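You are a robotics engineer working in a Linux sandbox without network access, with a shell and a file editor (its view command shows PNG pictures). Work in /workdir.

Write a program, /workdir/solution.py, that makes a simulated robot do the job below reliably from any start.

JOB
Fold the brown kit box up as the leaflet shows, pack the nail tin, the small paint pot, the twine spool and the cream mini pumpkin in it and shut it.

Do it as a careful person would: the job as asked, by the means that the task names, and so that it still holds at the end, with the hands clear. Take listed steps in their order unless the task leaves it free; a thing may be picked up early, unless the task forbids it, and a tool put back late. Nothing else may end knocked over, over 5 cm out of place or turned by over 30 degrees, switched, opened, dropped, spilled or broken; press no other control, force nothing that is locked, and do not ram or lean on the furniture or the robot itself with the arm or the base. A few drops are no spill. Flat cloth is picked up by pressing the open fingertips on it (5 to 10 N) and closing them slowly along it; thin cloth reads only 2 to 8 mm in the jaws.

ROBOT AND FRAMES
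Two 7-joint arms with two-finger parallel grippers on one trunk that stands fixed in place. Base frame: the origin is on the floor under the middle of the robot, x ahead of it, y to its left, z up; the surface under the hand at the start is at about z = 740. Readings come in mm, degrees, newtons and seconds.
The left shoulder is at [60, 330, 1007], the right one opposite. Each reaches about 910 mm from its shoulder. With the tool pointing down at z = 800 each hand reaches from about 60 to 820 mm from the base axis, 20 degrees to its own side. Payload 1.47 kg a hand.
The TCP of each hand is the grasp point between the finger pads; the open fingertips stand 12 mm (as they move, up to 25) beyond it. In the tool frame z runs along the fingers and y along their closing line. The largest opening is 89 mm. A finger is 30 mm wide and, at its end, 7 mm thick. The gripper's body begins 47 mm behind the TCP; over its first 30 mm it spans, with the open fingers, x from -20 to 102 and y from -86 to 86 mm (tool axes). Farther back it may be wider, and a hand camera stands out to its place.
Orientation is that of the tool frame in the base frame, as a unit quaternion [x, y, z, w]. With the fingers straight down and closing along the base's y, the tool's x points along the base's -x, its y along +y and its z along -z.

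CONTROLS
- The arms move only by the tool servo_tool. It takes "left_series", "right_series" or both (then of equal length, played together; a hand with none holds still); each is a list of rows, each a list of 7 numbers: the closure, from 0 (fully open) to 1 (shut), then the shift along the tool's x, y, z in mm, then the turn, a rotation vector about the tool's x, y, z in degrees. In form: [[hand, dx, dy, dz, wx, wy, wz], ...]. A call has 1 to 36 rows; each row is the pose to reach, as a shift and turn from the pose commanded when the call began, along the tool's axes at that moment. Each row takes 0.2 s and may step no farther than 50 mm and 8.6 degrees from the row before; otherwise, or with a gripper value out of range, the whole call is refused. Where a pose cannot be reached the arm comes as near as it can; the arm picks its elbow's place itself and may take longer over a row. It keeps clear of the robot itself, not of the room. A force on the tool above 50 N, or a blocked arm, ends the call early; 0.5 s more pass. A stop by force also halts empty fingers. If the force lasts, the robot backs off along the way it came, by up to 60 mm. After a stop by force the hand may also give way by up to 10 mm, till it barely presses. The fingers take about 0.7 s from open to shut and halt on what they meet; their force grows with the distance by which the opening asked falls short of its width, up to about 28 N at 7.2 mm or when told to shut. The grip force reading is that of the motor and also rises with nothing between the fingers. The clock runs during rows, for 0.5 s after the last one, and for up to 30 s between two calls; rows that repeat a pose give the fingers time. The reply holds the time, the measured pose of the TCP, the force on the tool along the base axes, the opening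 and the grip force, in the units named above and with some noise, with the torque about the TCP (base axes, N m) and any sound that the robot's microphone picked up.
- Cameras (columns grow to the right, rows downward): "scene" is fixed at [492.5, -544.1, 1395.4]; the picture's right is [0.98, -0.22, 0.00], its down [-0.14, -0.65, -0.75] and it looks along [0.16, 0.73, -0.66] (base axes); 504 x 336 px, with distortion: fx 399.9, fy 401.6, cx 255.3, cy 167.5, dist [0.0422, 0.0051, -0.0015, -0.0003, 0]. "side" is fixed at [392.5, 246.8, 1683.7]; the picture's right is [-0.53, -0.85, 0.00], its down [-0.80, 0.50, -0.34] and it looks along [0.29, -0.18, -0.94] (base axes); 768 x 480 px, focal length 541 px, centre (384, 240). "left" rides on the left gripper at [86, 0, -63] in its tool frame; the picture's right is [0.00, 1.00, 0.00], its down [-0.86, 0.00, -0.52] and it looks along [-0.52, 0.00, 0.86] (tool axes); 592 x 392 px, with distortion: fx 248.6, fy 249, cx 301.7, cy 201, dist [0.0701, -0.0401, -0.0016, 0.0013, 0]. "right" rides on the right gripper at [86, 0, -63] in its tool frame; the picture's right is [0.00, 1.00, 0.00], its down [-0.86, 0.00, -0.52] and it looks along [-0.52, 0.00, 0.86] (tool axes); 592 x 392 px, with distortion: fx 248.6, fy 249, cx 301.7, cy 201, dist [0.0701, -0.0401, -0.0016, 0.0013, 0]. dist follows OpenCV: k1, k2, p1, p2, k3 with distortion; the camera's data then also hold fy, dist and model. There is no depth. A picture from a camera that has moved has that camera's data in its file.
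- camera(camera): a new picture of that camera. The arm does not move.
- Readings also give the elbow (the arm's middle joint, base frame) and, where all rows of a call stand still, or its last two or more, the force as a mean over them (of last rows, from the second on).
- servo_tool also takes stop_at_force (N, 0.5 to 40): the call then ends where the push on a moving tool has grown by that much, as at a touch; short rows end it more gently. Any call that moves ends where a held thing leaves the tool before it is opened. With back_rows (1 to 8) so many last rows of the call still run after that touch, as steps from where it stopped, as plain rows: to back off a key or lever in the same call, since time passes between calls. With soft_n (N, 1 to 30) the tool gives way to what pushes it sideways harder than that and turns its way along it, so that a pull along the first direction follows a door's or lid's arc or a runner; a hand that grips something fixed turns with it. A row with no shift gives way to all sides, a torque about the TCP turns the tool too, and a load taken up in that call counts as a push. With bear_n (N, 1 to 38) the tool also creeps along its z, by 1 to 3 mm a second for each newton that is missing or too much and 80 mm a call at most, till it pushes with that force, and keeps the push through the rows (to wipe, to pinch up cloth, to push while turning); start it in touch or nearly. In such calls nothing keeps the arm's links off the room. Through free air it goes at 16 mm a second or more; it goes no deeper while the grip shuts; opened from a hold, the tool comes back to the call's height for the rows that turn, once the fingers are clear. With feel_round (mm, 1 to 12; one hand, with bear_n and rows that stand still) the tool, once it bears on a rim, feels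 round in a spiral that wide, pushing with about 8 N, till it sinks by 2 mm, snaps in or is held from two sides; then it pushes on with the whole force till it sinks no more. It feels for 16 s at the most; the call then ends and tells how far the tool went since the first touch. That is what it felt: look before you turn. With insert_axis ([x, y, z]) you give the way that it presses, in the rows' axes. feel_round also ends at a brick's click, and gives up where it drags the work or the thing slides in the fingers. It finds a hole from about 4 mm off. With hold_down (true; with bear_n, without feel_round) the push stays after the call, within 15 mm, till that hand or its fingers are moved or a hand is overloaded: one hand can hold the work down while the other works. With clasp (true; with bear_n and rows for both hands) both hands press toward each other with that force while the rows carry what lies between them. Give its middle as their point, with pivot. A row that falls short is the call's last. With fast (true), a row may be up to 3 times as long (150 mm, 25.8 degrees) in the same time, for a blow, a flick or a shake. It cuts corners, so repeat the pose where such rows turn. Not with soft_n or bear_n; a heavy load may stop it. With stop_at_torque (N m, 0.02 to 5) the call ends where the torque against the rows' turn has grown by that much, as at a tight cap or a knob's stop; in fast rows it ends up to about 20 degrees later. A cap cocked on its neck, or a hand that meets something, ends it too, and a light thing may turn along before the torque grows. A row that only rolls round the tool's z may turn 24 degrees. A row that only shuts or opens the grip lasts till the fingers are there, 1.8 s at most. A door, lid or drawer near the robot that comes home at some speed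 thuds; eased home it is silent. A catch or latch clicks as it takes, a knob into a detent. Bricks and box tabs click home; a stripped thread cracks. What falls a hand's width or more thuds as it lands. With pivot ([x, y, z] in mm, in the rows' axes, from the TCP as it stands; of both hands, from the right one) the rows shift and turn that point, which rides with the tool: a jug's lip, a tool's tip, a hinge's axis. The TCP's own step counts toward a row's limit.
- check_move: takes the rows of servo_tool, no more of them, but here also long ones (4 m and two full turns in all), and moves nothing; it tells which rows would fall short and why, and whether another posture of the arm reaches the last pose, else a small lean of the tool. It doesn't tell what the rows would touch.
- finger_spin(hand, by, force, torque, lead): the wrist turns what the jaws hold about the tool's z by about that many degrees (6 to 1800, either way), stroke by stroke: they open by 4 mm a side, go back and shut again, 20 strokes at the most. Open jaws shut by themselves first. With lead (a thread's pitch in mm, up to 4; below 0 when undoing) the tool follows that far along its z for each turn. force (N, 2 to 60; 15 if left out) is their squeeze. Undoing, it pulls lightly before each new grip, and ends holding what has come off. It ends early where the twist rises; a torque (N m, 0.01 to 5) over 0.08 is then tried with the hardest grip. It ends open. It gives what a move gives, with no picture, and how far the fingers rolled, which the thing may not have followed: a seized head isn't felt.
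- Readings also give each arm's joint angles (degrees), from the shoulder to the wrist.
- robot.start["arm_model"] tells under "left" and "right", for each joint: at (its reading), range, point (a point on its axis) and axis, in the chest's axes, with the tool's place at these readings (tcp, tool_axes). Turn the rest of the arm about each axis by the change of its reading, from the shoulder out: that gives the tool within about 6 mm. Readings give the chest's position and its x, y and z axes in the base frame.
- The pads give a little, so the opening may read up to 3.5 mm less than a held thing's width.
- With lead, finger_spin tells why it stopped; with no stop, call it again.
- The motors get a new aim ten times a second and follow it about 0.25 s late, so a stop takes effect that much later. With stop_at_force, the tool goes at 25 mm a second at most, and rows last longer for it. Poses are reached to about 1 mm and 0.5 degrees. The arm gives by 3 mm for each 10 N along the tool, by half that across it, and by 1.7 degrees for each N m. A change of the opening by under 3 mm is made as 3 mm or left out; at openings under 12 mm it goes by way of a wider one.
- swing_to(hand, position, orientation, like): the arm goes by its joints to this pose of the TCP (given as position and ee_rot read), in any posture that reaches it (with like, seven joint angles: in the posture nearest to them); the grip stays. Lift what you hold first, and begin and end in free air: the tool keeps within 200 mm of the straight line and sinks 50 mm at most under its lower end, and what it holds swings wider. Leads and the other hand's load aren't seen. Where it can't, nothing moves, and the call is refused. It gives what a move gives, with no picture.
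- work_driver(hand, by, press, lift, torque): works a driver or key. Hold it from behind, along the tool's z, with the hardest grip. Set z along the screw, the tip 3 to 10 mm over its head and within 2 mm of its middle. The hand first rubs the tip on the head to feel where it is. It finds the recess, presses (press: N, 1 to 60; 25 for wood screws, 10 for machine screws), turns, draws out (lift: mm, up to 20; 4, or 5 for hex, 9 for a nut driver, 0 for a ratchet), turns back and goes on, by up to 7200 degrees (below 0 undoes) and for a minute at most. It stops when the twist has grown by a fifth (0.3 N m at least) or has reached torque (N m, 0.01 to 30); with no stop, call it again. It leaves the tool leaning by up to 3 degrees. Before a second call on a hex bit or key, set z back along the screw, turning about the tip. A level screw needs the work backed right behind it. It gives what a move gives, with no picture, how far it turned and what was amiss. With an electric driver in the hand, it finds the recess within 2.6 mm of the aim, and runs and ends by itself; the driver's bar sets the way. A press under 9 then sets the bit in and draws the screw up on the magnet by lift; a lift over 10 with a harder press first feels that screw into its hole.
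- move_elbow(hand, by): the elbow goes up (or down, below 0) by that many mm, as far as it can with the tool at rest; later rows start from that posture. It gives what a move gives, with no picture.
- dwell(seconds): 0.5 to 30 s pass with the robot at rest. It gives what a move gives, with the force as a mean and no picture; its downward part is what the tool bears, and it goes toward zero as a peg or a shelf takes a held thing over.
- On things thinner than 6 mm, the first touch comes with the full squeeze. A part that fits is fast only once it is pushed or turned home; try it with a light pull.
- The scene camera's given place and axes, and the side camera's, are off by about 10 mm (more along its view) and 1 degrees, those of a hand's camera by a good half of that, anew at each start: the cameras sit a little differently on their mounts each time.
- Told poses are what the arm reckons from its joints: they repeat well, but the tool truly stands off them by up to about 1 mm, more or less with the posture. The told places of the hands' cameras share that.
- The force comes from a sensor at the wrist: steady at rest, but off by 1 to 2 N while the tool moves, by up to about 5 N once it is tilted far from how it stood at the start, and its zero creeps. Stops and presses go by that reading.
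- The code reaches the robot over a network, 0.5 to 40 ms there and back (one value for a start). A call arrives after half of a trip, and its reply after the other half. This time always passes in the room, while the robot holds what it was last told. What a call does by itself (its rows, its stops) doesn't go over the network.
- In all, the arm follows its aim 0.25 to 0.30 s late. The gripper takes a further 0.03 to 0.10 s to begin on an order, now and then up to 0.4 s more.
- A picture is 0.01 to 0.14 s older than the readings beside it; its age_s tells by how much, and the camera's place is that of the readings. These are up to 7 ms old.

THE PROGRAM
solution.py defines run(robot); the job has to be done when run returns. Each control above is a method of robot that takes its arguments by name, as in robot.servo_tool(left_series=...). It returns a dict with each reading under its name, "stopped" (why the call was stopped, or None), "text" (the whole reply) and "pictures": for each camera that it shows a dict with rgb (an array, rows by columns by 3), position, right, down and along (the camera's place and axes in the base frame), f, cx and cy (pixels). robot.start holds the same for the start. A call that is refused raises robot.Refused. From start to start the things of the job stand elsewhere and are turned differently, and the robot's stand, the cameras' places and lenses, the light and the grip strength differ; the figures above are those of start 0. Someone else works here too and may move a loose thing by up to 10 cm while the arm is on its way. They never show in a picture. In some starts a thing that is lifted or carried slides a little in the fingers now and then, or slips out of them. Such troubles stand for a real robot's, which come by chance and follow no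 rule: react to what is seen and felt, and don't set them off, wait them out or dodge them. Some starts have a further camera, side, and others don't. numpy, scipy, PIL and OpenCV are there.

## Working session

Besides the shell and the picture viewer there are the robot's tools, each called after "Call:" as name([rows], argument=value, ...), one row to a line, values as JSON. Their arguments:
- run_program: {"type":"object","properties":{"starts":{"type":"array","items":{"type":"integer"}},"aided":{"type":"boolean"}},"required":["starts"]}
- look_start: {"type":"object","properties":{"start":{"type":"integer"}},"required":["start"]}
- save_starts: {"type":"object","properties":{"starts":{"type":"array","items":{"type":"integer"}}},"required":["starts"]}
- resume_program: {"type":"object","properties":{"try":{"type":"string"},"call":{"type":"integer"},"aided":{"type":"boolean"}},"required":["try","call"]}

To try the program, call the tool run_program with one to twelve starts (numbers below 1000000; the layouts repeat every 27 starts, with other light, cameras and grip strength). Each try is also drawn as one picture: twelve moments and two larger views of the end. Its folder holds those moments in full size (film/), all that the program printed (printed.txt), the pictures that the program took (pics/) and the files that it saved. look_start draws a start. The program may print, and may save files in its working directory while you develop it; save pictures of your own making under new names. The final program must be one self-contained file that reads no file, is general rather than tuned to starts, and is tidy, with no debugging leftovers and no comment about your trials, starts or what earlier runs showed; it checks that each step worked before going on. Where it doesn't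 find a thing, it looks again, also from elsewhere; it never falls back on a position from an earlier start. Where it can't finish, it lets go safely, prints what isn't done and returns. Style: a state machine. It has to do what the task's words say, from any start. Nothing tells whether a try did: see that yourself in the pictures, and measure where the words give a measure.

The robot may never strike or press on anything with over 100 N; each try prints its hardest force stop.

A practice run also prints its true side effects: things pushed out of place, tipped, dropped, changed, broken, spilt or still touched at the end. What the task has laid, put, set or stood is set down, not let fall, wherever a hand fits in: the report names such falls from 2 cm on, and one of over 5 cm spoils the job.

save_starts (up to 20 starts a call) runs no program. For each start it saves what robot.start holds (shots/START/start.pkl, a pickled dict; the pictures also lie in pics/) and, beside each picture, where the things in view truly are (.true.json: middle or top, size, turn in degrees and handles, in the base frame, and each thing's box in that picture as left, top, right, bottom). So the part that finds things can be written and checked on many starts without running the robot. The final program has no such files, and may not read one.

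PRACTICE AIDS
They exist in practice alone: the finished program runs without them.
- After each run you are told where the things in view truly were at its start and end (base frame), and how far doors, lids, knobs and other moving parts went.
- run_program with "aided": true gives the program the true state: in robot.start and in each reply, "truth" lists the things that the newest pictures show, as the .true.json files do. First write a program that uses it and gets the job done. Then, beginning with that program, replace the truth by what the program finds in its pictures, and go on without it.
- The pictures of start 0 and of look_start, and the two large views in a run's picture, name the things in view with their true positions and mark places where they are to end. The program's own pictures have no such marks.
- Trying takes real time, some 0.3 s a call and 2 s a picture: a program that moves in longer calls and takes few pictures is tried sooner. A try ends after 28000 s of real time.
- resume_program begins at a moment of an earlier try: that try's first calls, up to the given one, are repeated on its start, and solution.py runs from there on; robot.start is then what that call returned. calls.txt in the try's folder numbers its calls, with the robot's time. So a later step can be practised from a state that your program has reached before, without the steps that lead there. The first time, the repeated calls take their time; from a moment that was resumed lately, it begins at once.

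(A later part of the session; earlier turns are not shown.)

Call:
run_program(starts=[30,31,32,33,35,36,37,38], aided=true)

```text
start 30: the program ran to its end; ended at 919 s after 651 calls; force stops 0; side effects: kit twine was dropped, not set down; twine spool was let fall 7 cm into its place; picture: runs/066_start30/film.png
truly, at the start (base frame, mm): brown kit box middle [609.0, -6.0, 741.0], turned -5.0 degrees; nail tin middle [789.0, 147.0, 753.0], turned -27.0 degrees; brown kit box inside top [609.0, -4.0, 743.0], turned -5.0 degrees; small paint pot middle [821.0, 68.0, 757.0], turned 71.0 degrees; twine spool middle [809.0, -97.0, 757.0], turned -164.0 degrees; cream mini pumpkin middle [758.0, -210.0, 758.0], turned 36.0 degrees; brown kit box left front ear middle [488.0, -102.0, 741.0], turned to -0.0 degrees (shut 90.0, open 0.0); brown kit box left lid wing middle [529.0, 212.0, 741.0], turned to 0.0 degrees (shut 90.0, open 0.0); brown kit box left back ear middle [509.0, 110.0, 741.0], turned to 0.0 degrees (shut 90.0, open 0.0); brown kit box inner wall middle [593.0, -165.0, 741.0], turned to 0.0 degrees (shut 90.0, open 0.0); brown kit box wall top middle [596.0, -138.0, 741.0], turned to -0.0 degrees (shut 90.0, open 0.0); brown kit box front wall middle [598.0, -111.0, 741.0], turned to -0.0 degrees (shut 90.0, open 0.0); brown kit box left side middle [498.0, 5.0, 741.0], turned to 0.0 degrees (shut 90.0, open 0.0); brown kit box lid middle [628.0, 200.0, 741.0], turned to 0.0 degrees (shut 90.0, open 0.0); brown kit box back wall middle [619.0, 100.0, 741.0], turned to -0.0 degrees (shut 90.0, open 0.0); brown kit box lid flap middle [638.0, 295.0, 741.0], turned to 0.0 degrees (shut 90.0, open 0.0)
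truly, at the end (base frame, mm): brown kit box middle [509.0, -66.0, 741.0], turned 0.0 degrees; nail tin middle [546.0, -86.0, 756.0], turned -41.0 degrees; brown kit box inside top [509.0, -64.0, 743.0], turned 0.0 degrees; small paint pot middle [464.0, -88.0, 760.0], turned 0.0 degrees; twine spool middle [572.0, -47.0, 760.0], turned -161.0 degrees; cream mini pumpkin middle [474.0, -29.0, 761.0], turned 150.0 degrees; brown kit box wall top middle [509.0, -144.0, 790.0], turned to 80.5 degrees (shut 90.0, open 0.0); brown kit box left back ear middle [449.0, 10.0, 766.0], turned to 95.4 degrees (shut 90.0, open 0.0); brown kit box left side middle [422.0, -66.0, 766.0], turned to 88.9 degrees (shut 90.0, open 0.0); brown kit box right back ear middle [570.0, 9.0, 766.0], turned to 96.3 degrees (shut 90.0, open 0.0); brown kit box inner wall middle [509.0, -141.0, 767.0], turned to 98.5 degrees (shut 90.0, open 0.0); brown kit box right side middle [596.0, -66.0, 766.0], turned to 88.9 degrees (shut 90.0, open 0.0); brown kit box lid flap middle [510.0, 215.0, 793.0], turned to 79.5 degrees (shut 90.0, open 0.0); brown kit box front wall middle [509.0, -148.0, 766.0], turned to 89.5 degrees (shut 90.0, open 0.0); brown kit box back wall middle [509.0, 39.0, 746.0], turned to 10.0 degrees (shut 90.0, open 0.0); brown kit box left lid wing middle [422.0, 139.0, 779.0], turned to 71.8 degrees (shut 90.0, open 0.0)
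truly, parts that move: brown kit box left front ear turns from 90 (shut) to 0 (open) degrees: -0 at the start, -5.2 to 145.4 on the way, 89.6 at the end; brown kit box left lid wing turns from 90 (shut) to 0 (open) degrees: 0 at the start, 0 to 126.8 on the way, 71.8 at the end; brown kit box left back ear turns from 90 (shut) to 0 (open) degrees: 0 at the start, -5.2 to 167.4 on the way, 95.4 at the end; brown kit box inner wall turns from 90 (shut) to 0 (open) degrees: 0 at the start, 0 to 111.3 on the way, 98.5 at the end; brown kit box wall top turns from 90 (shut) to 0 (open) degrees: -0 at the start, -0 to 82.8 on the way, 80.5 at the end; brown kit box front wall turns from 90 (shut) to 0 (open) degrees: -0 at the start, -0 to 90.1 on the way, 89.5 at the end; brown kit box left side turns from 90 (shut) to 0 (open) degrees: 0 at the start, 0 to 137 on the way, 88.9 at the end; brown kit box lid turns from 90 (shut) to 0 (open) degrees: 0 at the start, -1.4 to 14 on the way, -1.3 at the end

start 31: the program ran to its end; ended at 646 s after 437 calls; force stops 0; side effects: kit twine was dropped, not set down; kit pumpkin was dropped, not set down; twine spool was let fall 8 cm into its place; cream mini pumpkin was let fall 7 cm into its place; picture: runs/066_start31/film.png
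truly, at the start (base frame, mm): brown kit box middle [588.0, 112.0, 741.0], turned 175.0 degrees; nail tin middle [755.0, 387.0, 753.0], turned -47.0 degrees; brown kit box inside top [588.0, 110.0, 743.0], turned 175.0 degrees; small paint pot middle [804.0, 223.0, 757.0], turned -28.0 degrees; twine spool middle [806.0, 101.0, 757.0], turned -81.0 degrees; cream mini pumpkin middle [781.0, -18.0, 758.0], turned 113.0 degrees; brown kit box right lid wing middle [471.0, -89.0, 741.0], turned to 0.0 degrees (shut 90.0, open 0.0); brown kit box right front ear middle [486.0, 228.0, 741.0], turned to -0.0 degrees (shut 90.0, open 0.0); brown kit box right back ear middle [469.0, 16.0, 741.0], turned to 0.0 degrees (shut 90.0, open 0.0); brown kit box lid middle [571.0, -94.0, 741.0], turned to 0.0 degrees (shut 90.0, open 0.0); brown kit box back wall middle [579.0, 7.0, 741.0], turned to -0.0 degrees (shut 90.0, open 0.0); brown kit box right side middle [478.0, 121.0, 741.0], turned to 0.0 degrees (shut 90.0, open 0.0); brown kit box wall top middle [599.0, 245.0, 741.0], turned to -0.0 degrees (shut 90.0, open 0.0); brown kit box front wall middle [596.0, 218.0, 741.0], turned to -0.0 degrees (shut 90.0, open 0.0); brown kit box inner wall middle [601.0, 272.0, 741.0], turned to 0.0 degrees (shut 90.0, open 0.0); brown kit box lid flap middle [564.0, -189.0, 741.0], turned to 0.0 degrees (shut 90.0, open 0.0)
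truly, at the end (base frame, mm): brown kit box middle [508.0, 65.0, 741.0], turned -180.0 degrees; nail tin middle [546.0, 31.0, 756.0], turned -88.0 degrees; brown kit box inside top [508.0, 64.0, 743.0], turned -180.0 degrees; small paint pot middle [804.0, 223.0, 757.0], turned -28.0 degrees; twine spool middle [498.0, 107.0, 766.0], turned -28.0 degrees; cream mini pumpkin middle [470.0, 30.0, 766.0], turned 90.0 degrees; brown kit box wall top middle [508.0, 144.0, 790.0], turned to 79.9 degrees (shut 90.0, open 0.0); brown kit box left lid wing middle [597.0, -140.0, 777.0], turned to 71.2 degrees (shut 90.0, open 0.0); brown kit box front wall middle [508.0, 147.0, 766.0], turned to 89.5 degrees (shut 90.0, open 0.0); brown kit box inner wall middle [508.0, 140.0, 767.0], turned to 99.2 degrees (shut 90.0, open 0.0); brown kit box lid flap middle [510.0, -216.0, 789.0], turned to 79.2 degrees (shut 90.0, open 0.0); brown kit box lid middle [509.0, -140.0, 759.0], turned to -1.4 degrees (shut 90.0, open 0.0); brown kit box left back ear middle [569.0, -9.0, 766.0], turned to 97.7 degrees (shut 90.0, open 0.0); brown kit box right lid wing middle [421.0, -141.0, 777.0], turned to 71.6 degrees (shut 90.0, open 0.0); brown kit box back wall middle [509.0, -40.0, 745.0], turned to 9.1 degrees (shut 90.0, open 0.0); brown kit box left side middle [595.0, 66.0, 766.0], turned to 88.8 degrees (shut 90.0, open 0.0)
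truly, parts that move: brown kit box right lid wing turns from 90 (shut) to 0 (open) degrees: 0 at the start, 0 to 126.8 on the way, 71.6 at the end; brown kit box right front ear turns from 90 (shut) to 0 (open) degrees: -0 at the start, -2.1 to 146.6 on the way, 89.6 at the end; brown kit box right back ear turns from 90 (shut) to 0 (open) degrees: 0 at the start, -2.1 to 166.5 on the way, 95.5 at the end; brown kit box lid turns from 90 (shut) to 0 (open) degrees: 0 at the start, -1.8 to 14.7 on the way, -1.4 at the end; brown kit box back wall turns from 90 (shut) to 0 (open) degrees: -0 at the start, -0.5 to 33.3 on the way, 9.1 at the end; brown kit box right side turns from 90 (shut) to 0 (open) degrees: 0 at the start, 0 to 135.4 on the way, 88.8 at the end; brown kit box wall top turns from 90 (shut) to 0 (open) degrees: -0 at the start, -0 to 82.1 on the way, 79.9 at the end; brown kit box front wall turns from 90 (shut) to 0 (open) degrees: -0 at the start, -0 to 90.1 on the way, 89.5 at the end

start 32: the program ran to its end; ended at 669 s after 437 calls; force stops 0; side effects: kit twine was dropped, not set down; kit pumpkin was dropped, not set down; twine spool was let fall 8 cm into its place; cream mini pumpkin was let fall 7 cm into its place; picture: runs/066_start32/film.png
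truly, at the start (base frame, mm): brown kit box middle [613.0, 75.0, 741.0], turned 162.0 degrees; nail tin middle [801.0, 246.0, 753.0], turned 151.0 degrees; brown kit box inside top [613.0, 73.0, 743.0], turned 162.0 degrees; small paint pot middle [773.0, -63.0, 757.0], turned 14.0 degrees; twine spool middle [743.0, -185.0, 757.0], turned 129.0 degrees; cream mini pumpkin middle [855.0, -82.0, 758.0], turned -141.0 degrees; brown kit box lid flap middle [518.0, -212.0, 741.0], turned to 0.0 degrees (shut 90.0, open 0.0); brown kit box left lid wing middle [643.0, -156.0, 741.0], turned to 0.0 degrees (shut 90.0, open 0.0); brown kit box lid middle [548.0, -121.0, 741.0], turned to 0.0 degrees (shut 90.0, open 0.0); brown kit box right lid wing middle [452.0, -93.0, 741.0], turned to 0.0 degrees (shut 90.0, open 0.0); brown kit box left back ear middle [685.0, -60.0, 741.0], turned to 0.0 degrees (shut 90.0, open 0.0); brown kit box back wall middle [580.0, -26.0, 741.0], turned to -0.0 degrees (shut 90.0, open 0.0); brown kit box right front ear middle [542.0, 211.0, 741.0], turned to -0.0 degrees (shut 90.0, open 0.0); brown kit box right side middle [508.0, 109.0, 741.0], turned to 0.0 degrees (shut 90.0, open 0.0); brown kit box right back ear middle [475.0, 9.0, 741.0], turned to 0.0 degrees (shut 90.0, open 0.0); brown kit box front wall middle [646.0, 175.0, 741.0], turned to -0.0 degrees (shut 90.0, open 0.0)
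truly, at the end (base frame, mm): brown kit box middle [509.0, 65.0, 741.0], turned -180.0 degrees; nail tin middle [549.0, 31.0, 756.0], turned 68.0 degrees; brown kit box inside top [509.0, 64.0, 743.0], turned -180.0 degrees; small paint pot middle [472.0, 88.0, 760.0], turned 83.0 degrees; twine spool middle [502.0, 58.0, 766.0], turned 127.0 degrees; cream mini pumpkin middle [472.0, 26.0, 761.0], turned -167.0 degrees; brown kit box wall top middle [509.0, 144.0, 790.0], turned to 81.2 degrees (shut 90.0, open 0.0); brown kit box left lid wing middle [599.0, -139.0, 779.0], turned to 71.5 degrees (shut 90.0, open 0.0); brown kit box lid flap middle [511.0, -215.0, 792.0], turned to 79.6 degrees (shut 90.0, open 0.0); brown kit box lid middle [511.0, -139.0, 761.0], turned to -1.4 degrees (shut 90.0, open 0.0); brown kit box front wall middle [509.0, 147.0, 766.0], turned to 89.5 degrees (shut 90.0, open 0.0); brown kit box inner wall middle [509.0, 140.0, 767.0], turned to 97.8 degrees (shut 90.0, open 0.0); brown kit box left back ear middle [569.0, -9.0, 765.0], turned to 98.2 degrees (shut 90.0, open 0.0); brown kit box right lid wing middle [423.0, -140.0, 779.0], turned to 71.4 degrees (shut 90.0, open 0.0); brown kit box back wall middle [510.0, -40.0, 746.0], turned to 9.8 degrees (shut 90.0, open 0.0); brown kit box left side middle [595.0, 66.0, 766.0], turned to 91.4 degrees (shut 90.0, open 0.0)
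truly, parts that move: brown kit box lid flap turns from 90 (shut) to 0 (open) degrees: 0 at the start, 0 to 139.5 on the way, 79.6 at the end; brown kit box left lid wing turns from 90 (shut) to 0 (open) degrees: 0 at the start, 0 to 126.5 on the way, 71.5 at the end; brown kit box lid turns from 90 (shut) to 0 (open) degrees: 0 at the start, -1.8 to 14 on the way, -1.4 at the end; brown kit box right lid wing turns from 90 (shut) to 0 (open) degrees: 0 at the start, -0.1 to 126.5 on the way, 71.4 at the end; brown kit box left back ear turns from 90 (shut) to 0 (open) degrees: 0 at the start, -1.7 to 172 on the way, 98.2 at the end; brown kit box back wall turns from 90 (shut) to 0 (open) degrees: -0 at the start, -0.5 to 33.6 on the way, 9.8 at the end; brown kit box right front ear turns from 90 (shut) to 0 (open) degrees: -0 at the start, -0.7 to 146.2 on the way, 89.6 at the end; brown kit box right side turns from 90 (shut) to 0 (open) degrees: 0 at the start, 0 to 133.9 on the way, 90.8 at the end

start 33: the program ran to its end; ended at 572 s after 351 calls; force stops 0; side effects: kit twine was dropped, not set down; kit pumpkin was dropped, not set down; twine spool was let fall 9 cm into its place; cream mini pumpkin was let fall 8 cm into its place; picture: runs/066_start33/film.png
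truly, at the start (base frame, mm): brown kit box middle [575.0, 189.0, 741.0], turned 164.0 degrees; nail tin middle [814.0, 194.0, 753.0], turned -35.0 degrees; brown kit box inside top [575.0, 187.0, 743.0], turned 164.0 degrees; small paint pot middle [691.0, -50.0, 757.0], turned 160.0 degrees; twine spool middle [781.0, 76.0, 757.0], turned -11.0 degrees; cream mini pumpkin middle [810.0, -169.0, 758.0], turned 17.0 degrees; brown kit box lid flap middle [493.0, -102.0, 741.0], turned to 0.0 degrees (shut 90.0, open 0.0); brown kit box lid middle [519.0, -10.0, 741.0], turned to 0.0 degrees (shut 90.0, open 0.0); brown kit box right lid wing middle [421.0, 15.0, 741.0], turned to 0.0 degrees (shut 90.0, open 0.0); brown kit box left lid wing middle [615.0, -40.0, 741.0], turned to 0.0 degrees (shut 90.0, open 0.0); brown kit box right side middle [469.0, 219.0, 741.0], turned to 0.0 degrees (shut 90.0, open 0.0); brown kit box back wall middle [546.0, 87.0, 741.0], turned to -0.0 degrees (shut 90.0, open 0.0); brown kit box right back ear middle [440.0, 118.0, 741.0], turned to 0.0 degrees (shut 90.0, open 0.0); brown kit box right front ear middle [498.0, 322.0, 741.0], turned to -0.0 degrees (shut 90.0, open 0.0); brown kit box left back ear middle [653.0, 57.0, 741.0], turned to 0.0 degrees (shut 90.0, open 0.0); brown kit box front wall middle [604.0, 290.0, 741.0], turned to -0.0 degrees (shut 90.0, open 0.0)
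truly, at the end (base frame, mm): brown kit box middle [579.0, 28.0, 741.0], turned 109.0 degrees; nail tin middle [512.0, 44.0, 756.0], turned 165.0 degrees; brown kit box inside top [577.0, 27.0, 743.0], turned 109.0 degrees; small paint pot middle [704.0, -61.0, 758.0], turned 145.0 degrees; twine spool middle [646.0, -12.0, 765.0], turned 19.0 degrees; cream mini pumpkin middle [557.0, -45.0, 760.0], turned -148.0 degrees; brown kit box wall top middle [653.0, 53.0, 790.0], turned to 81.3 degrees (shut 90.0, open 0.0); brown kit box inner wall middle [650.0, 52.0, 767.0], turned to 97.8 degrees (shut 90.0, open 0.0); brown kit box front wall middle [656.0, 54.0, 766.0], turned to 89.5 degrees (shut 90.0, open 0.0); brown kit box right side middle [551.0, 110.0, 766.0], turned to 88.6 degrees (shut 90.0, open 0.0); brown kit box left side middle [607.0, -54.0, 766.0], turned to 88.7 degrees (shut 90.0, open 0.0); brown kit box left back ear middle [522.0, -55.0, 766.0], turned to 85.8 degrees (shut 90.0, open 0.0); brown kit box right back ear middle [480.0, 58.0, 766.0], turned to 77.4 degrees (shut 90.0, open 0.0); brown kit box back wall middle [479.0, -6.0, 746.0], turned to 11.0 degrees (shut 90.0, open 0.0); brown kit box left lid wing middle [419.0, -119.0, 793.0], turned to 71.6 degrees (shut 90.0, open 0.0); brown kit box lid middle [388.0, -37.0, 775.0], turned to 7.5 degrees (shut 90.0, open 0.0)
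truly, parts that move: brown kit box lid flap turns from 90 (shut) to 0 (open) degrees: 0 at the start, 0 to 139.7 on the way, 78.9 at the end; brown kit box lid turns from 90 (shut) to 0 (open) degrees: 0 at the start, -2.6 to 29.5 on the way, 7.5 at the end; brown kit box right lid wing turns from 90 (shut) to 0 (open) degrees: 0 at the start, 0 to 125.8 on the way, 71.7 at the end; brown kit box left lid wing turns from 90 (shut) to 0 (open) degrees: 0 at the start, 0 to 127 on the way, 71.6 at the end; brown kit box right side turns from 90 (shut) to 0 (open) degrees: 0 at the start, 0 to 132.1 on the way, 88.6 at the end; brown kit box back wall turns from 90 (shut) to 0 (open) degrees: -0 at the start, -0.6 to 33.8 on the way, 11 at the end; brown kit box right back ear turns from 90 (shut) to 0 (open) degrees: 0 at the start, 0 to 168.8 on the way, 77.4 at the end; brown kit box right front ear turns from 90 (shut) to 0 (open) degrees: -0 at the start, -0 to 147.2 on the way, 89.6 at the end

start 35: the program ran to its end; ended at 540 s after 334 calls; force stops 0; side effects: kit twine was dropped, not set down; twine spool was let fall 8 cm into its place; picture: runs/066_start35/film.png
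truly, at the start (base frame, mm): brown kit box middle [548.0, 202.0, 741.0], turned 2.0 degrees; nail tin middle [794.0, 368.0, 753.0], turned 85.0 degrees; brown kit box inside top [548.0, 204.0, 743.0], turned 2.0 degrees; small paint pot middle [758.0, 76.0, 757.0], turned -85.0 degrees; twine spool middle [691.0, -97.0, 757.0], turned 120.0 degrees; cream mini pumpkin middle [739.0, 244.0, 758.0], turned 45.0 degrees; large wheel middle [527.0, 660.0, 775.0], turned 180.0 degrees; linchpin block middle [470.0, 820.0, 748.0], turned -90.0 degrees; napkin holder middle [580.0, -505.0, 774.0], turned -90.0 degrees; stake side middle [585.0, 600.0, 769.0], turned -90.0 degrees; wheel rack middle [585.0, 630.0, 748.0], turned -90.0 degrees; brown kit box left lid wing middle [440.0, 408.0, 741.0], turned to 0.0 degrees (shut 90.0, open 0.0); brown kit box lid flap middle [537.0, 504.0, 741.0], turned to 0.0 degrees (shut 90.0, open 0.0); small wheel middle [637.0, 660.0, 769.0], turned 0.0 degrees; wagon bed middle [658.0, 820.0, 805.0], turned -90.0 degrees; brown kit box lid middle [540.0, 409.0, 741.0], turned to 0.0 degrees (shut 90.0, open 0.0)
truly, at the end (base frame, mm): brown kit box middle [508.0, -65.0, 741.0], turned 0.0 degrees; nail tin middle [546.0, -86.0, 756.0], turned -8.0 degrees; brown kit box inside top [508.0, -63.0, 743.0], turned 0.0 degrees; small paint pot middle [474.0, -85.0, 761.0], turned -154.0 degrees; twine spool middle [529.0, 114.0, 770.0], turned -31.0 degrees; cream mini pumpkin middle [739.0, 244.0, 758.0], turned 45.0 degrees; brown kit box lid flap middle [508.0, 221.0, 768.0], turned to 79.5 degrees (shut 90.0, open 0.0); brown kit box right lid wing middle [596.0, 144.0, 764.0], turned to 70.5 degrees (shut 90.0, open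 0.0); brown kit box lid middle [508.0, 142.0, 747.0], turned to -1.9 degrees (shut 90.0, open 0.0); brown kit box left lid wing middle [420.0, 144.0, 764.0], turned to 71.7 degrees (shut 90.0, open 0.0); brown kit box back wall middle [508.0, 41.0, 743.0], turned to 3.6 degrees (shut 90.0, open 0.0); brown kit box right back ear middle [568.0, 9.0, 766.0], turned to 99.1 degrees (shut 90.0, open 0.0); brown kit box left back ear middle [448.0, 12.0, 766.0], turned to 93.9 degrees (shut 90.0, open 0.0); brown kit box right side middle [595.0, -64.0, 766.0], turned to 88.9 degrees (shut 90.0, open 0.0); brown kit box left side middle [421.0, -65.0, 766.0], turned to 89.0 degrees (shut 90.0, open 0.0); brown kit box wall top middle [508.0, -143.0, 790.0], turned to 82.8 degrees (shut 90.0, open 0.0)
truly, parts that move: brown kit box left lid wing turns from 90 (shut) to 0 (open) degrees: 0 at the start, -0.1 to 126.8 on the way, 71.7 at the end; brown kit box lid flap turns from 90 (shut) to 0 (open) degrees: 0 at the start, -1.2 to 139.8 on the way, 79.5 at the end; brown kit box lid turns from 90 (shut) to 0 (open) degrees: 0 at the start, -4.1 to 14.2 on the way, -1.9 at the end; brown kit box back wall turns from 90 (shut) to 0 (open) degrees: -0 at the start, -0.3 to 33.9 on the way, 3.6 at the end; brown kit box left back ear turns from 90 (shut) to 0 (open) degrees: 0 at the start, -4.9 to 163.7 on the way, 93.9 at the end; brown kit box right back ear turns from 90 (shut) to 0 (open) degrees: 0 at the start, -2.2 to 172 on the way, 99.1 at the end; brown kit box right lid wing turns from 90 (shut) to 0 (open) degrees: 0 at the start, 0 to 125.7 on the way, 70.5 at the end; brown kit box left side turns from 90 (shut) to 0 (open) degrees: 0 at the start, 0 to 136.9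 on the way, 89 at the end

start 36: the program ran to its end; ended at 774 s after 554 calls; force stops 0; side effects: kit twine was dropped, not set down; kit pumpkin was dropped, not set down; twine spool was let fall 8 cm into its place; cream mini pumpkin was let fall 8 cm into its place; picture: runs/066_start36/film.png
truly, at the start (base frame, mm): brown kit box middle [580.0, 142.0, 741.0], turned -170.0 degrees; nail tin middle [751.0, 357.0, 753.0], turned 110.0 degrees; brown kit box inside top [580.0, 140.0, 743.0], turned -170.0 degrees; small paint pot middle [819.0, -66.0, 757.0], turned -114.0 degrees; twine spool middle [807.0, 36.0, 757.0], turned 106.0 degrees; cream mini pumpkin middle [792.0, 194.0, 758.0], turned -35.0 degrees; brown kit box right front ear middle [451.0, 228.0, 741.0], turned to -0.0 degrees (shut 90.0, open 0.0); brown kit box right back ear middle [490.0, 18.0, 741.0], turned to 0.0 degrees (shut 90.0, open 0.0); brown kit box right lid wing middle [519.0, -82.0, 741.0], turned to 0.0 degrees (shut 90.0, open 0.0); brown kit box right side middle [471.0, 122.0, 741.0], turned to 0.0 degrees (shut 90.0, open 0.0); brown kit box inner wall middle [551.0, 299.0, 741.0], turned to 0.0 degrees (shut 90.0, open 0.0); brown kit box wall top middle [556.0, 273.0, 741.0], turned to -0.0 degrees (shut 90.0, open 0.0); brown kit box front wall middle [560.0, 246.0, 741.0], turned to -0.0 degrees (shut 90.0, open 0.0); brown kit box back wall middle [599.0, 38.0, 741.0], turned to -0.0 degrees (shut 90.0, open 0.0); brown kit box lid middle [617.0, -61.0, 741.0], turned to 0.0 degrees (shut 90.0, open 0.0); brown kit box lid flap middle [634.0, -155.0, 741.0], turned to 0.0 degrees (shut 90.0, open 0.0)
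truly, at the end (base frame, mm): brown kit box middle [510.0, 66.0, 741.0], turned 180.0 degrees; nail tin middle [751.0, 357.0, 753.0], turned 110.0 degrees; brown kit box inside top [510.0, 65.0, 743.0], turned 180.0 degrees; small paint pot middle [473.0, 87.0, 760.0], turned -44.0 degrees; twine spool middle [544.0, -109.0, 769.0], turned -165.0 degrees; cream mini pumpkin middle [565.0, 32.0, 761.0], turned -114.0 degrees; brown kit box left back ear middle [570.0, -9.0, 765.0], turned to 97.0 degrees (shut 90.0, open 0.0); brown kit box left side middle [597.0, 66.0, 766.0], turned to 90.9 degrees (shut 90.0, open 0.0); brown kit box wall top middle [510.0, 145.0, 790.0], turned to 79.3 degrees (shut 90.0, open 0.0); brown kit box right back ear middle [450.0, -10.0, 766.0], turned to 94.9 degrees (shut 90.0, open 0.0); brown kit box inner wall middle [510.0, 141.0, 767.0], turned to 99.7 degrees (shut 90.0, open 0.0); brown kit box back wall middle [510.0, -40.0, 743.0], turned to 2.9 degrees (shut 90.0, open 0.0); brown kit box front wall middle [510.0, 148.0, 766.0], turned to 89.5 degrees (shut 90.0, open 0.0); brown kit box right side middle [423.0, 66.0, 766.0], turned to 88.8 degrees (shut 90.0, open 0.0); brown kit box right front ear middle [453.0, 145.0, 766.0], turned to 89.6 degrees (shut 90.0, open 0.0); brown kit box left lid wing middle [598.0, -143.0, 762.0], turned to 71.4 degrees (shut 90.0, open 0.0)
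truly, parts that move: brown kit box right front ear turns from 90 (shut) to 0 (open) degrees: -0 at the start, -3.8 to 146.1 on the way, 89.6 at the end; brown kit box right back ear turns from 90 (shut) to 0 (open) degrees: 0 at the start, -3.7 to 166.4 on the way, 94.9 at the end; brown kit box right lid wing turns from 90 (shut) to 0 (open) degrees: 0 at the start, 0 to 126.5 on the way, 71.4 at the end; brown kit box right side turns from 90 (shut) to 0 (open) degrees: 0 at the start, 0 to 136.3 on the way, 88.8 at the end; brown kit box inner wall turns from 90 (shut) to 0 (open) degrees: 0 at the start, 0 to 110.9 on the way, 99.7 at the end; brown kit box wall top turns from 90 (shut) to 0 (open) degrees: -0 at the start, -0 to 81.7 on the way, 79.3 at the end; brown kit box front wall turns from 90 (shut) to 0 (open) degrees: -0 at the start, -0 to 90.2 on the way, 89.5 at the end; brown kit box back wall turns from 90 (shut) to 0 (open) degrees: -0 at the start, -0.4 to 32.6 on the way, 2.9 at the end

start 37: the program ran to its end; ended at 710 s after 474 calls; force stops 0; side effects: twine spool was let fall 4 cm into its place; picture: runs/066_start37/film.png
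truly, at the start (base frame, mm): brown kit box middle [592.0, 137.0, 741.0], turned -178.0 degrees; nail tin middle [716.0, 389.0, 753.0], turned -177.0 degrees; brown kit box inside top [592.0, 135.0, 743.0], turned -178.0 degrees; small paint pot middle [806.0, 219.0, 757.0], turned -99.0 degrees; twine spool middle [792.0, -3.0, 757.0], turned -166.0 degrees; cream mini pumpkin middle [830.0, -107.0, 758.0], turned 157.0 degrees; brown kit box right lid wing middle [497.0, -75.0, 741.0], turned to 0.0 degrees (shut 90.0, open 0.0); brown kit box lid flap middle [600.0, -165.0, 741.0], turned to 0.0 degrees (shut 90.0, open 0.0); brown kit box lid middle [598.0, -69.0, 741.0], turned to 0.0 degrees (shut 90.0, open 0.0); brown kit box right back ear middle [484.0, 29.0, 741.0], turned to 0.0 degrees (shut 90.0, open 0.0); brown kit box back wall middle [595.0, 31.0, 741.0], turned to -0.0 degrees (shut 90.0, open 0.0); brown kit box right front ear middle [478.0, 241.0, 741.0], turned to -0.0 degrees (shut 90.0, open 0.0); brown kit box left lid wing middle [698.0, -69.0, 741.0], turned to 0.0 degrees (shut 90.0, open 0.0); brown kit box right side middle [481.0, 134.0, 741.0], turned to 0.0 degrees (shut 90.0, open 0.0); brown kit box inner wall middle [587.0, 297.0, 741.0], turned to 0.0 degrees (shut 90.0, open 0.0); brown kit box wall top middle [588.0, 270.0, 741.0], turned to -0.0 degrees (shut 90.0, open 0.0)
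truly, at the end (base frame, mm): brown kit box middle [539.0, 14.0, 741.0], turned -180.0 degrees; nail tin middle [503.0, -19.0, 756.0], turned 88.0 degrees; brown kit box inside top [539.0, 12.0, 743.0], turned -180.0 degrees; small paint pot middle [550.0, 31.0, 760.0], turned 179.0 degrees; twine spool middle [519.0, 62.0, 760.0], turned -69.0 degrees; cream mini pumpkin middle [474.0, 30.0, 760.0], turned -100.0 degrees; brown kit box wall top middle [539.0, 92.0, 790.0], turned to 80.8 degrees (shut 90.0, open 0.0); brown kit box left lid wing middle [627.0, -191.0, 781.0], turned to 71.3 degrees (shut 90.0, open 0.0); brown kit box lid flap middle [539.0, -266.0, 796.0], turned to 78.9 degrees (shut 90.0, open 0.0); brown kit box lid middle [539.0, -191.0, 764.0], turned to -1.6 degrees (shut 90.0, open 0.0); brown kit box front wall middle [539.0, 96.0, 766.0], turned to 89.5 degrees (shut 90.0, open 0.0); brown kit box inner wall middle [539.0, 88.0, 767.0], turned to 98.3 degrees (shut 90.0, open 0.0); brown kit box left back ear middle [599.0, -62.0, 766.0], turned to 95.8 degrees (shut 90.0, open 0.0); brown kit box right lid wing middle [451.0, -191.0, 781.0], turned to 70.8 degrees (shut 90.0, open 0.0); brown kit box back wall middle [539.0, -92.0, 746.0], turned to 11.2 degrees (shut 90.0, open 0.0); brown kit box left side middle [626.0, 14.0, 766.0], turned to 88.9 degrees (shut 90.0, open 0.0)
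truly, parts that move: brown kit box right lid wing turns from 90 (shut) to 0 (open) degrees: 0 at the start, -0.3 to 126 on the way, 70.8 at the end; brown kit box lid flap turns from 90 (shut) to 0 (open) degrees: 0 at the start, 0 to 139.4 on the way, 78.9 at the end; brown kit box lid turns from 90 (shut) to 0 (open) degrees: 0 at the start, -1.6 to 14.7 on the way, -1.6 at the end; brown kit box right back ear turns from 90 (shut) to 0 (open) degrees: 0 at the start, -0.4 to 170.6 on the way, 96.9 at the end; brown kit box back wall turns from 90 (shut) to 0 (open) degrees: -0 at the start, -0.9 to 33.6 on the way, 11.2 at the end; brown kit box right front ear turns from 90 (shut) to 0 (open) degrees: -0 at the start, -0.5 to 146 on the way, 89.6 at the end; brown kit box left lid wing turns from 90 (shut) to 0 (open) degrees: 0 at the start, 0 to 126.9 on the way, 71.3 at the end; brown kit box right side turns from 90 (shut) to 0 (open) degrees: 0 at the start, 0 to 134.4 on the way, 89.3 at the end

start 38: the program ran to its end; ended at 783 s after 546 calls; force stops 0; side effects: kit twine was dropped, not set down; kit pumpkin was dropped, not set down; twine spool was let fall 8 cm into its place; cream mini pumpkin was let fall 8 cm into its place; picture: runs/066_start38/film.png
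truly, at the start (base frame, mm): brown kit box middle [626.0, 138.0, 741.0], turned 176.0 degrees; nail tin middle [862.0, 126.0, 753.0], turned 128.0 degrees; brown kit box inside top [626.0, 137.0, 743.0], turned 176.0 degrees; small paint pot middle [818.0, -27.0, 757.0], turned 43.0 degrees; twine spool middle [838.0, -103.0, 757.0], turned 112.0 degrees; cream mini pumpkin middle [808.0, -196.0, 758.0], turned -117.0 degrees; brown kit box right side middle [515.0, 145.0, 741.0], turned to 0.0 degrees (shut 90.0, open 0.0); brown kit box right front ear middle [522.0, 253.0, 741.0], turned to -0.0 degrees (shut 90.0, open 0.0); brown kit box front wall middle [633.0, 244.0, 741.0], turned to -0.0 degrees (shut 90.0, open 0.0); brown kit box wall top middle [634.0, 271.0, 741.0], turned to -0.0 degrees (shut 90.0, open 0.0); brown kit box right back ear middle [509.0, 40.0, 741.0], turned to 0.0 degrees (shut 90.0, open 0.0); brown kit box inner wall middle [636.0, 298.0, 741.0], turned to 0.0 degrees (shut 90.0, open 0.0); brown kit box back wall middle [619.0, 33.0, 741.0], turned to -0.0 degrees (shut 90.0, open 0.0); brown kit box left side middle [736.0, 131.0, 741.0], turned to 0.0 degrees (shut 90.0, open 0.0); brown kit box left front ear middle [743.0, 238.0, 741.0], turned to -0.0 degrees (shut 90.0, open 0.0); brown kit box right lid wing middle [512.0, -64.0, 741.0], turned to 0.0 degrees (shut 90.0, open 0.0)
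truly, at the end (base frame, mm): brown kit box middle [510.0, 70.0, 741.0], turned -177.0 degrees; nail tin middle [476.0, 36.0, 756.0], turned 54.0 degrees; brown kit box inside top [510.0, 68.0, 743.0], turned -177.0 degrees; small paint pot middle [474.0, 89.0, 761.0], turned 114.0 degrees; twine spool middle [534.0, 120.0, 760.0], turned -156.0 degrees; cream mini pumpkin middle [551.0, 75.0, 766.0], turned -65.0 degrees; brown kit box left back ear middle [574.0, -2.0, 766.0], turned to 97.2 degrees (shut 90.0, open 0.0); brown kit box left lid wing middle [609.0, -135.0, 762.0], turned to 71.3 degrees (shut 90.0, open 0.0); brown kit box back wall middle [516.0, -36.0, 742.0], turned to 1.6 degrees (shut 90.0, open 0.0); brown kit box right back ear middle [454.0, -9.0, 766.0], turned to 96.7 degrees (shut 90.0, open 0.0); brown kit box lid middle [521.0, -136.0, 744.0], turned to -0.6 degrees (shut 90.0, open 0.0); brown kit box left side middle [597.0, 74.0, 766.0], turned to 88.9 degrees (shut 90.0, open 0.0); brown kit box lid flap middle [525.0, -216.0, 765.0], turned to 79.5 degrees (shut 90.0, open 0.0); brown kit box right lid wing middle [429.0, -144.0, 760.0], turned to 57.1 degrees (shut 90.0, open 0.0); brown kit box right side middle [423.0, 65.0, 766.0], turned to 88.9 degrees (shut 90.0, open 0.0); brown kit box wall top middle [506.0, 148.0, 790.0], turned to 80.8 degrees (shut 90.0, open 0.0)
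truly, parts that move: brown kit box right side turns from 90 (shut) to 0 (open) degrees: 0 at the start, 0 to 134.1 on the way, 88.9 at the end; brown kit box right front ear turns from 90 (shut) to 0 (open) degrees: -0 at the start, -0.2 to 146.3 on the way, 89.6 at the end; brown kit box front wall turns from 90 (shut) to 0 (open) degrees: -0 at the start, -0 to 90.3 on the way, 89.5 at the end; brown kit box wall top turns from 90 (shut) to 0 (open) degrees: -0 at the start, -0 to 83 on the way, 80.8 at the end; brown kit box right back ear turns from 90 (shut) to 0 (open) degrees: 0 at the start, 0 to 168.4 on the way, 96.7 at the end; brown kit box inner wall turns from 90 (shut) to 0 (open) degrees: 0 at the start, 0 to 111.6 on the way, 98.2 at the end; brown kit box back wall turns from 90 (shut) to 0 (open) degrees: -0 at the start, -0.6 to 33.3 on the way, 1.6 at the end; brown kit box left side turns from 90 (shut) to 0 (open) degrees: 0 at the start, 0 to 135.5 on the way, 88.9 at the end
```

```bash
cd /workdir; for s in 30 31 32 33; do echo "== $s"; awk '/DROP/{f=1} f' runs/066_start$s/log.txt | grep -v -E "rough|things|touch True|^[0-9]+s #[0-9]+ look" | cut -c1-170 | head -34; done
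```

```text
== 30
  483s #287 DROP twine spool box at [517.1 -78.3] tilt 58
Trouble in place: dropped on purpose
  503s #307 above twine spool None 0.61 true ([543.0, -60.0, 760.0], 0, -146.0)
Trouble in place: the nail tin touches too early
  555s #341 above nail tin [787.9 145.5] 0.73 true ([786.0, 146.0, 753.0], 0, -24.0)
  561s #344 above twine spool None 0.60 true ([543.0, -60.0, 760.0], 0, -146.0)
  569s #349 aim nail tin was [787.9 145.5] seen None 0.73 true [698.0, 132.0, 753.0]
Trouble in pick: the nail tin is no longer where it was
  588s #367 above nail tin [699.5 131.2] 0.79 true ([698.0, 132.0, 753.0], 0, -24.0)
  592s #370 above twine spool None 0.59 true ([543.0, -60.0, 760.0], 0, -146.0)
  612s #382 DROP cream mini pumpkin box at [521.3 -73.7] tilt 76
Trouble in place: dropped on purpose
  633s #402 above nail tin [699.8 130.9] 0.78 true ([698.0, 132.0, 753.0], 0, -24.0)
  638s #405 above twine spool None 0.59 true ([572.0, -47.0, 760.0], 0, -161.0)
  642s #408 above cream mini pumpkin [527.9 -59.2] 0.77 true ([528.0, -59.0, 761.0], 0, 89.0)
  648s #414 aim cream mini pumpkin was [527.9 -59.2] seen [524.4 -61.5] 0.43 true [528.0, -59.0, 761.0]
  649s #416 aim cream mini pumpkin was [524.4 -61.5] seen [523.9 -61.5] 0.41 true [528.0, -59.0, 761.0]
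  665s #424 packed cream mini pumpkin right [30  0 45 69] off [1.3 3. ] z[743.0, 780.0] t0
Trouble in place: the nail tin touches too early
  716s #461 above nail tin [698.8 130. ] 0.76 true ([698.0, 131.0, 753.0], 0, -24.0)
  721s #464 above twine spool None 0.51 true ([572.0, -47.0, 760.0], 0, -161.0)
Trouble in place: the nail tin touches too early
  769s #498 above nail tin [700.9 130.4] 0.77 true ([700.0, 131.0, 753.0], 0, -24.0)
  773s #501 above twine spool None 0.47 true ([572.0, -47.0, 760.0], 0, -161.0)
  798s #515 packed nail tin left [-77   0  49  73] off [-0.8  1.8] z[743.0, 769.0] t0
  812s #530 above twine spool None 0.48 true ([572.0, -47.0, 760.0], 0, -161.0)
Trouble in find: the twine spool is not to be seen
  827s #547 above twine spool None 0.51 true ([572.0, -47.0, 760.0], 0, -161.0)
Trouble in find: the twine spool is not to be seen
  843s #564 above twine spool None 0.51 true ([572.0, -47.0, 760.0], 0, -161.0)
Trouble in find: the twine spool is not to be seen
  860s #581 above twine spool None 0.48 true ([572.0, -47.0, 760.0], 0, -161.0)
Trouble in find: the twine spool is not to be seen
  874s #598 above twine spool None 0.52 true ([572.0, -47.0, 760.0], 0, -161.0)
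== 31
  415s #252 DROP cream mini pumpkin box at [513.2  61.5] tilt 58
Trouble in place: dropped on purpose
  436s #272 above cream mini pumpkin None 0.68 true ([503.0, 46.0, 766.0], 69, 147.0)
  440s #275 above cream mini pumpkin None 0.68 true ([503.0, 46.0, 766.0], 69, 147.0)
  446s #280 aim small paint pot was [504.4  52.6] seen [503.4  47.3] 0.28 true [804.0, 223.0, 757.0]
  447s #282 aim small paint pot was [503.4  47.3] seen [502.7  47.3] 0.31 true [804.0, 223.0, 757.0]
  463s #290 packed small paint pot left [-32   0  40  64] off [ 332.3 -191.8] z[740.0, 775.0] t0
  481s #302 DROP twine spool box at [551.8  59.9] tilt 60
Trouble in place: dropped on purpose
  503s #322 above twine spool None 0.48 true ([535.0, 81.0, 766.0], 90, -137.0)
  503s #322 (truth used)
  505s #325 above cream mini pumpkin [495.9  77.6] lying 117 36x22 true ([469.0, 30.0, 766.0], 69, 90.0)
  523s #333 DROP twine spool box at [570.5  79.9] tilt 76
!! 525 dropping:1676 heard: thud
Trouble in place: dropped on purpose
  544s #353 above twine spool None 0.48 true ([551.0, 60.0, 766.0], 90, -136.0)
  544s #353 (truth used)
  561s #362 DROP twine spool box at [500.4  91.8] tilt 56
!! 562 dropping:1676 heard: thud
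Trouble in place: dropped on purpose
  582s #382 above twine spool None 0.48 true ([498.0, 107.0, 766.0], 90, -28.0)
  582s #382 (truth used)
!! 599 place:1353 stopped in row 14 (left hand): the held thing left the tool; the commanded pose is now the measured one
Trouble in place: stopped in row 14 (left hand): the held thing left the tool; the commanded pose is now the measured one
  614s #412 above nail tin None 0.73 true ([755.0, 386.0, 834.0], 0, -47.0)
  617s #415 above nail tin [669.6 137.3] 0.70 true ([755.0, 386.0, 834.0], 0, -47.0)
  624s #421 aim nail tin was [669.6 137.3] seen [669.5 135.8] 0.56 true [755.0, 386.0, 834.0]
  626s #423 aim nail tin was [669.5 135.8] seen [668.5 135.8] 0.59 true [755.0, 386.0, 834.0]
  642s #431 packed nail tin left [-18   0  49  73] off [0.2 0.2] z[743.0, 769.0] t180
The box is folded, packed and shut.
== 32
  454s #278 DROP cream mini pumpkin box at [514.5  29. ] tilt 42
Trouble in place: dropped on purpose
  477s #298 above cream mini pumpkin [511.   31.9] 0.87 true ([512.0, 33.0, 761.0], 0, -83.0)
  483s #304 aim cream mini pumpkin was [511.   31.9] seen [506.9  32.1] 0.67 true [512.0, 33.0, 761.0]
  483s #306 aim cream mini pumpkin was [506.9  32.1] seen [507.2  32.1] 0.65 true [512.0, 33.0, 761.0]
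  500s #314 packed cream mini pumpkin left [-3  0 45 69] off [1.3 2.7] z[743.0, 780.0] t0
  530s #330 packed small paint pot right [20 18 40 64] off [-0.9 -1.3] z[743.0, 778.0] t0
  561s #347 packed nail tin left [-7 14 49 73] off [-0.7 -0.3] z[743.0, 769.0] t0
  583s #360 DROP twine spool box at [540.5 104.2] tilt 57
Trouble in place: dropped on purpose
  603s #380 above twine spool None 0.66 true ([518.0, 92.0, 766.0], 90, 119.0)
  603s #380 (truth used)
Trouble in pick: the fingers came down on something
  629s #404 above twine spool None 0.66 true ([518.0, 92.0, 766.0], 90, 119.0)
  629s #404 (truth used)
  647s #412 DROP twine spool box at [507.7  53.7] tilt 78
Trouble in place: dropped on purpose
  666s #432 above twine spool None 0.66 true ([502.0, 58.0, 766.0], 90, 127.0)
  666s #432 (truth used)
The box is folded, packed and shut.
== 33
  473s #283 DROP twine spool box at [524.6  34.6] tilt 64
Trouble in place: dropped on purpose
  494s #303 above twine spool None 0.64 true ([573.0, 15.0, 766.0], 90, 82.0)
  494s #303 (truth used)
  520s #311 DROP twine spool lid at [539.5 -57.9] tilt 62
Trouble in place: dropped on purpose
  searched [np.float64(0.6550632911392406), np.float64(0.617737003058104), np.float64(0.5547619047619048), np.float64(0.8969072164948454)]
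  541s #331 above twine spool None 0.64 true ([646.0, -12.0, 765.0], 90, 19.0)
  541s #331 (truth used)
  560s #343 DROP cream mini pumpkin box at [630.3 -22.6] tilt 59
Trouble in place: dropped on purpose
!! 570 recover:1488 left hand out of reach, approached as far as the arm can: row 9 (row 9: joint 1 at its end (1 is at the shoulder); short by 41.0 mm and 7.0 degrees)
Trouble in recover: a pose is out of reach
!! 571 recover:1488 left hand out of reach, approached as far as the arm can: row 1 (row 1: joint 1 at its end (1 is at the shoulder); short by 31.0 mm and 5.0 degrees)
Trouble in recover: a pose is out of reach
!! 572 recover:1488 left hand out of reach, approached as far as the arm can: row 1 (row 1: joint 1 at its end (1 is at the shoulder); short by 40.0 mm and 5.0 degrees)
Trouble in recover: a pose is out of reach
Not done: packing, shutting the box. Not in the box: small paint pot, cream mini pumpkin.
```

```bash
cd /workdir; for s in 35 36 37 38; do echo "== $s"; awk '/DROP/{f=1} f' runs/066_start$s/log.txt | grep -v -E "rough|things|touch True|^[0-9]+s #[0-9]+ look|on purpose|truth used" | cut -c1-150 | head -26; done
```

```text
== 35
  529s #326 DROP twine spool lid at [575.8 118.6] tilt 56
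!! 538 recover:1488 left hand out of reach, approached as far as the arm can: row 6 (row 6: the arm would meet the other arm; short by 28.0 mm and 2.0
Trouble in recover: a pose is out of reach
!! 539 recover:1488 left hand out of reach, approached as far as the arm can: row 1 (row 1: the arm would meet the other arm; short by 31.0 mm and 1.0
Trouble in recover: a pose is out of reach
!! 540 recover:1488 left hand out of reach, approached as far as the arm can: row 1 (row 1: the arm would meet the other arm; short by 34.0 mm and 1.0
Trouble in recover: a pose is out of reach
Not done: packing, shutting the box. Not in the box: twine spool, cream mini pumpkin.
== 36
  450s #270 DROP twine spool box at [522.9  88.5] tilt 54
  472s #290 above twine spool None 0.61 true ([555.0, 34.0, 766.0], 90, -1.0)
Trouble in pick: the fingers came down on something
  498s #314 above twine spool None 0.61 true ([556.0, 35.0, 766.0], 90, -1.0)
Trouble in pick: the fingers came down on something
  529s #339 above twine spool None 0.61 true ([555.0, 35.0, 766.0], 90, -1.0)
Trouble in pick: the fingers came down on something
  552s #363 above twine spool None 0.61 true ([557.0, 34.0, 766.0], 90, -1.0)
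  570s #371 DROP twine spool lid at [ 564.4 -110.7] tilt 76
  591s #391 above twine spool None 0.61 true ([544.0, -109.0, 769.0], 89, -165.0)
  610s #402 DROP cream mini pumpkin box at [559.5  43. ] tilt 56
  632s #422 above twine spool None 0.61 true ([544.0, -109.0, 769.0], 89, -165.0)
  636s #425 above cream mini pumpkin [564.7  31.8] 0.83 true ([565.0, 32.0, 761.0], 0, -114.0)
  641s #431 aim cream mini pumpkin was [564.7  31.8] seen [560.2  30.9] 0.48 true [565.0, 32.0, 761.0]
  642s #433 aim cream mini pumpkin was [560.2  30.9] seen [560.2  31. ] 0.54 true [565.0, 32.0, 761.0]
Trouble in pick: the fingers came down on something
  661s #452 above twine spool None 0.61 true ([544.0, -109.0, 769.0], 89, -165.0)
  665s #455 above cream mini pumpkin [565.3  31.8] 0.90 true ([565.0, 32.0, 761.0], 0, -114.0)
Trouble in pick: the fingers came down on something
  693s #481 above twine spool None 0.61 true ([544.0, -109.0, 769.0], 89, -165.0)
  698s #484 above cream mini pumpkin [565.1  32.1] 0.90 true ([565.0, 32.0, 761.0], 0, -114.0)
Trouble in pick: the fingers came down on something
  726s #510 above twine spool None 0.61 true ([544.0, -109.0, 769.0], 89, -165.0)
  730s #513 above cream mini pumpkin [565.3  31.7] 0.86 true ([565.0, 32.0, 761.0], 0, -114.0)
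  737s #519 aim cream mini pumpkin was [565.3  31.7] seen [559.9  33.8] 0.50 true [565.0, 32.0, 761.0]
  737s #521 aim cream mini pumpkin was [559.9  33.8] seen [560.3  33.8] 0.54 true [565.0, 32.0, 761.0]
== 37
  444s #274 DROP cream mini pumpkin box at [509.5  57.3] tilt 54
  465s #294 above cream mini pumpkin [449.2  89.8] lying 90 44x44 true ([449.0, 88.0, 760.0], 147, -86.0)
Trouble in pick: the fingers came down on something
  492s #318 above cream mini pumpkin [449.6  89.5] lying 90 44x44 true ([449.0, 88.0, 760.0], 147, -86.0)
Trouble in pick: the fingers came down on something
  520s #342 above cream mini pumpkin [449.6  89.5] lying 90 44x44 true ([449.0, 88.0, 760.0], 147, -86.0)
Trouble in pick: the fingers came down on something
  550s #365 above cream mini pumpkin [500.9  26.8] lying 90 33x33 true ([450.0, 89.0, 760.0], 147, -86.0)
Trouble in pick: the cream mini pumpkin is not in the fingers
  584s #390 above cream mini pumpkin [450.3  91. ] lying 135 45x43 true ([450.0, 89.0, 760.0], 147, -86.0)
  612s #403 packed cream mini pumpkin left [285   0  64  88] off [1.7 2.3] z[727.0, 793.0] t147
  640s #419 packed small paint pot left [-8 16 40 64] off [0.7 1.6] z[743.0, 778.0] t0
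  659s #431 DROP twine spool box at [567.6  34.6] tilt 62
  searched [np.float64(0.5670731707317073), np.float64(0.5905292479108635), np.float64(0.10120481927710843), np.float64(0.4807121661721068)]
  679s #451 above twine spool None 0.67 true ([546.0, 44.0, 800.0], 91, -111.0)
  707s #468 packed nail tin left [ 5  0 49 73] off [ 0.1 -0.7] z[743.0, 769.0] t0
The box is folded, packed and shut.
== 38
  482s #287 DROP twine spool box at [522.8  96. ] tilt 52
  502s #307 above twine spool None 0.50 true ([535.0, 114.0, 760.0], 0, -159.0)
!! 522 dropping:1674 the right forearm leant on something, up to 5 N
  522s #318 DROP cream mini pumpkin box at [573.6  72.3] tilt 64
!! 523 dropping:1676 the right forearm leant on something, up to 7 N
!! 524 dropping:1676 the right forearm leant on something, up to 4 N
  543s #338 above twine spool None 0.51 true ([534.0, 121.0, 760.0], 0, -156.0)
  545s #341 above cream mini pumpkin [554.2  76.7] lying 114 46x36 true ([551.0, 76.0, 766.0], 69, -65.0)
Trouble in pick: the fingers came down on something
  570s #365 above twine spool None 0.51 true ([534.0, 121.0, 760.0], 0, -156.0)
  574s #368 above cream mini pumpkin [565.5 -55.8] lying 180 66x45 true ([551.0, 76.0, 766.0], 69, -65.0)
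Trouble in pick: the cream mini pumpkin is not in the fingers
  604s #392 above twine spool None 0.49 true ([534.0, 121.0, 760.0], 0, -156.0)
  606s #395 above cream mini pumpkin [555.7  81. ] lying 149 45x31 true ([551.0, 76.0, 766.0], 69, -65.0)
Trouble in pick: the fingers came down on something
  632s #419 above twine spool None 0.53 true ([534.0, 120.0, 760.0], 0, -156.0)
  634s #422 above cream mini pumpkin None 0.60 true ([551.0, 76.0, 766.0], 69, -65.0)
  636s #425 above cream mini pumpkin [556.4  81. ] lying 150 44x31 true ([551.0, 76.0, 766.0], 69, -65.0)
Trouble in pick: the fingers came down on something
  663s #448 above twine spool None 0.53 true ([534.0, 120.0, 760.0], 0, -156.0)
  667s #451 above cream mini pumpkin [564.  -61.8] lying 180 69x45 true ([551.0, 76.0, 766.0], 69, -65.0)
Trouble in pick: the cream mini pumpkin is not in the fingers
  692s #476 above twine spool None 0.51 true ([534.0, 120.0, 760.0], 0, -156.0)
  696s #479 above cream mini pumpkin [564.  -56.5] lying 180 69x45 true ([551.0, 76.0, 766.0], 69, -65.0)
Trouble in pick: the cream mini pumpkin is not in the fingers
  728s #503 above twine spool None 0.53 true ([534.0, 120.0, 760.0], 0, -156.0)
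```

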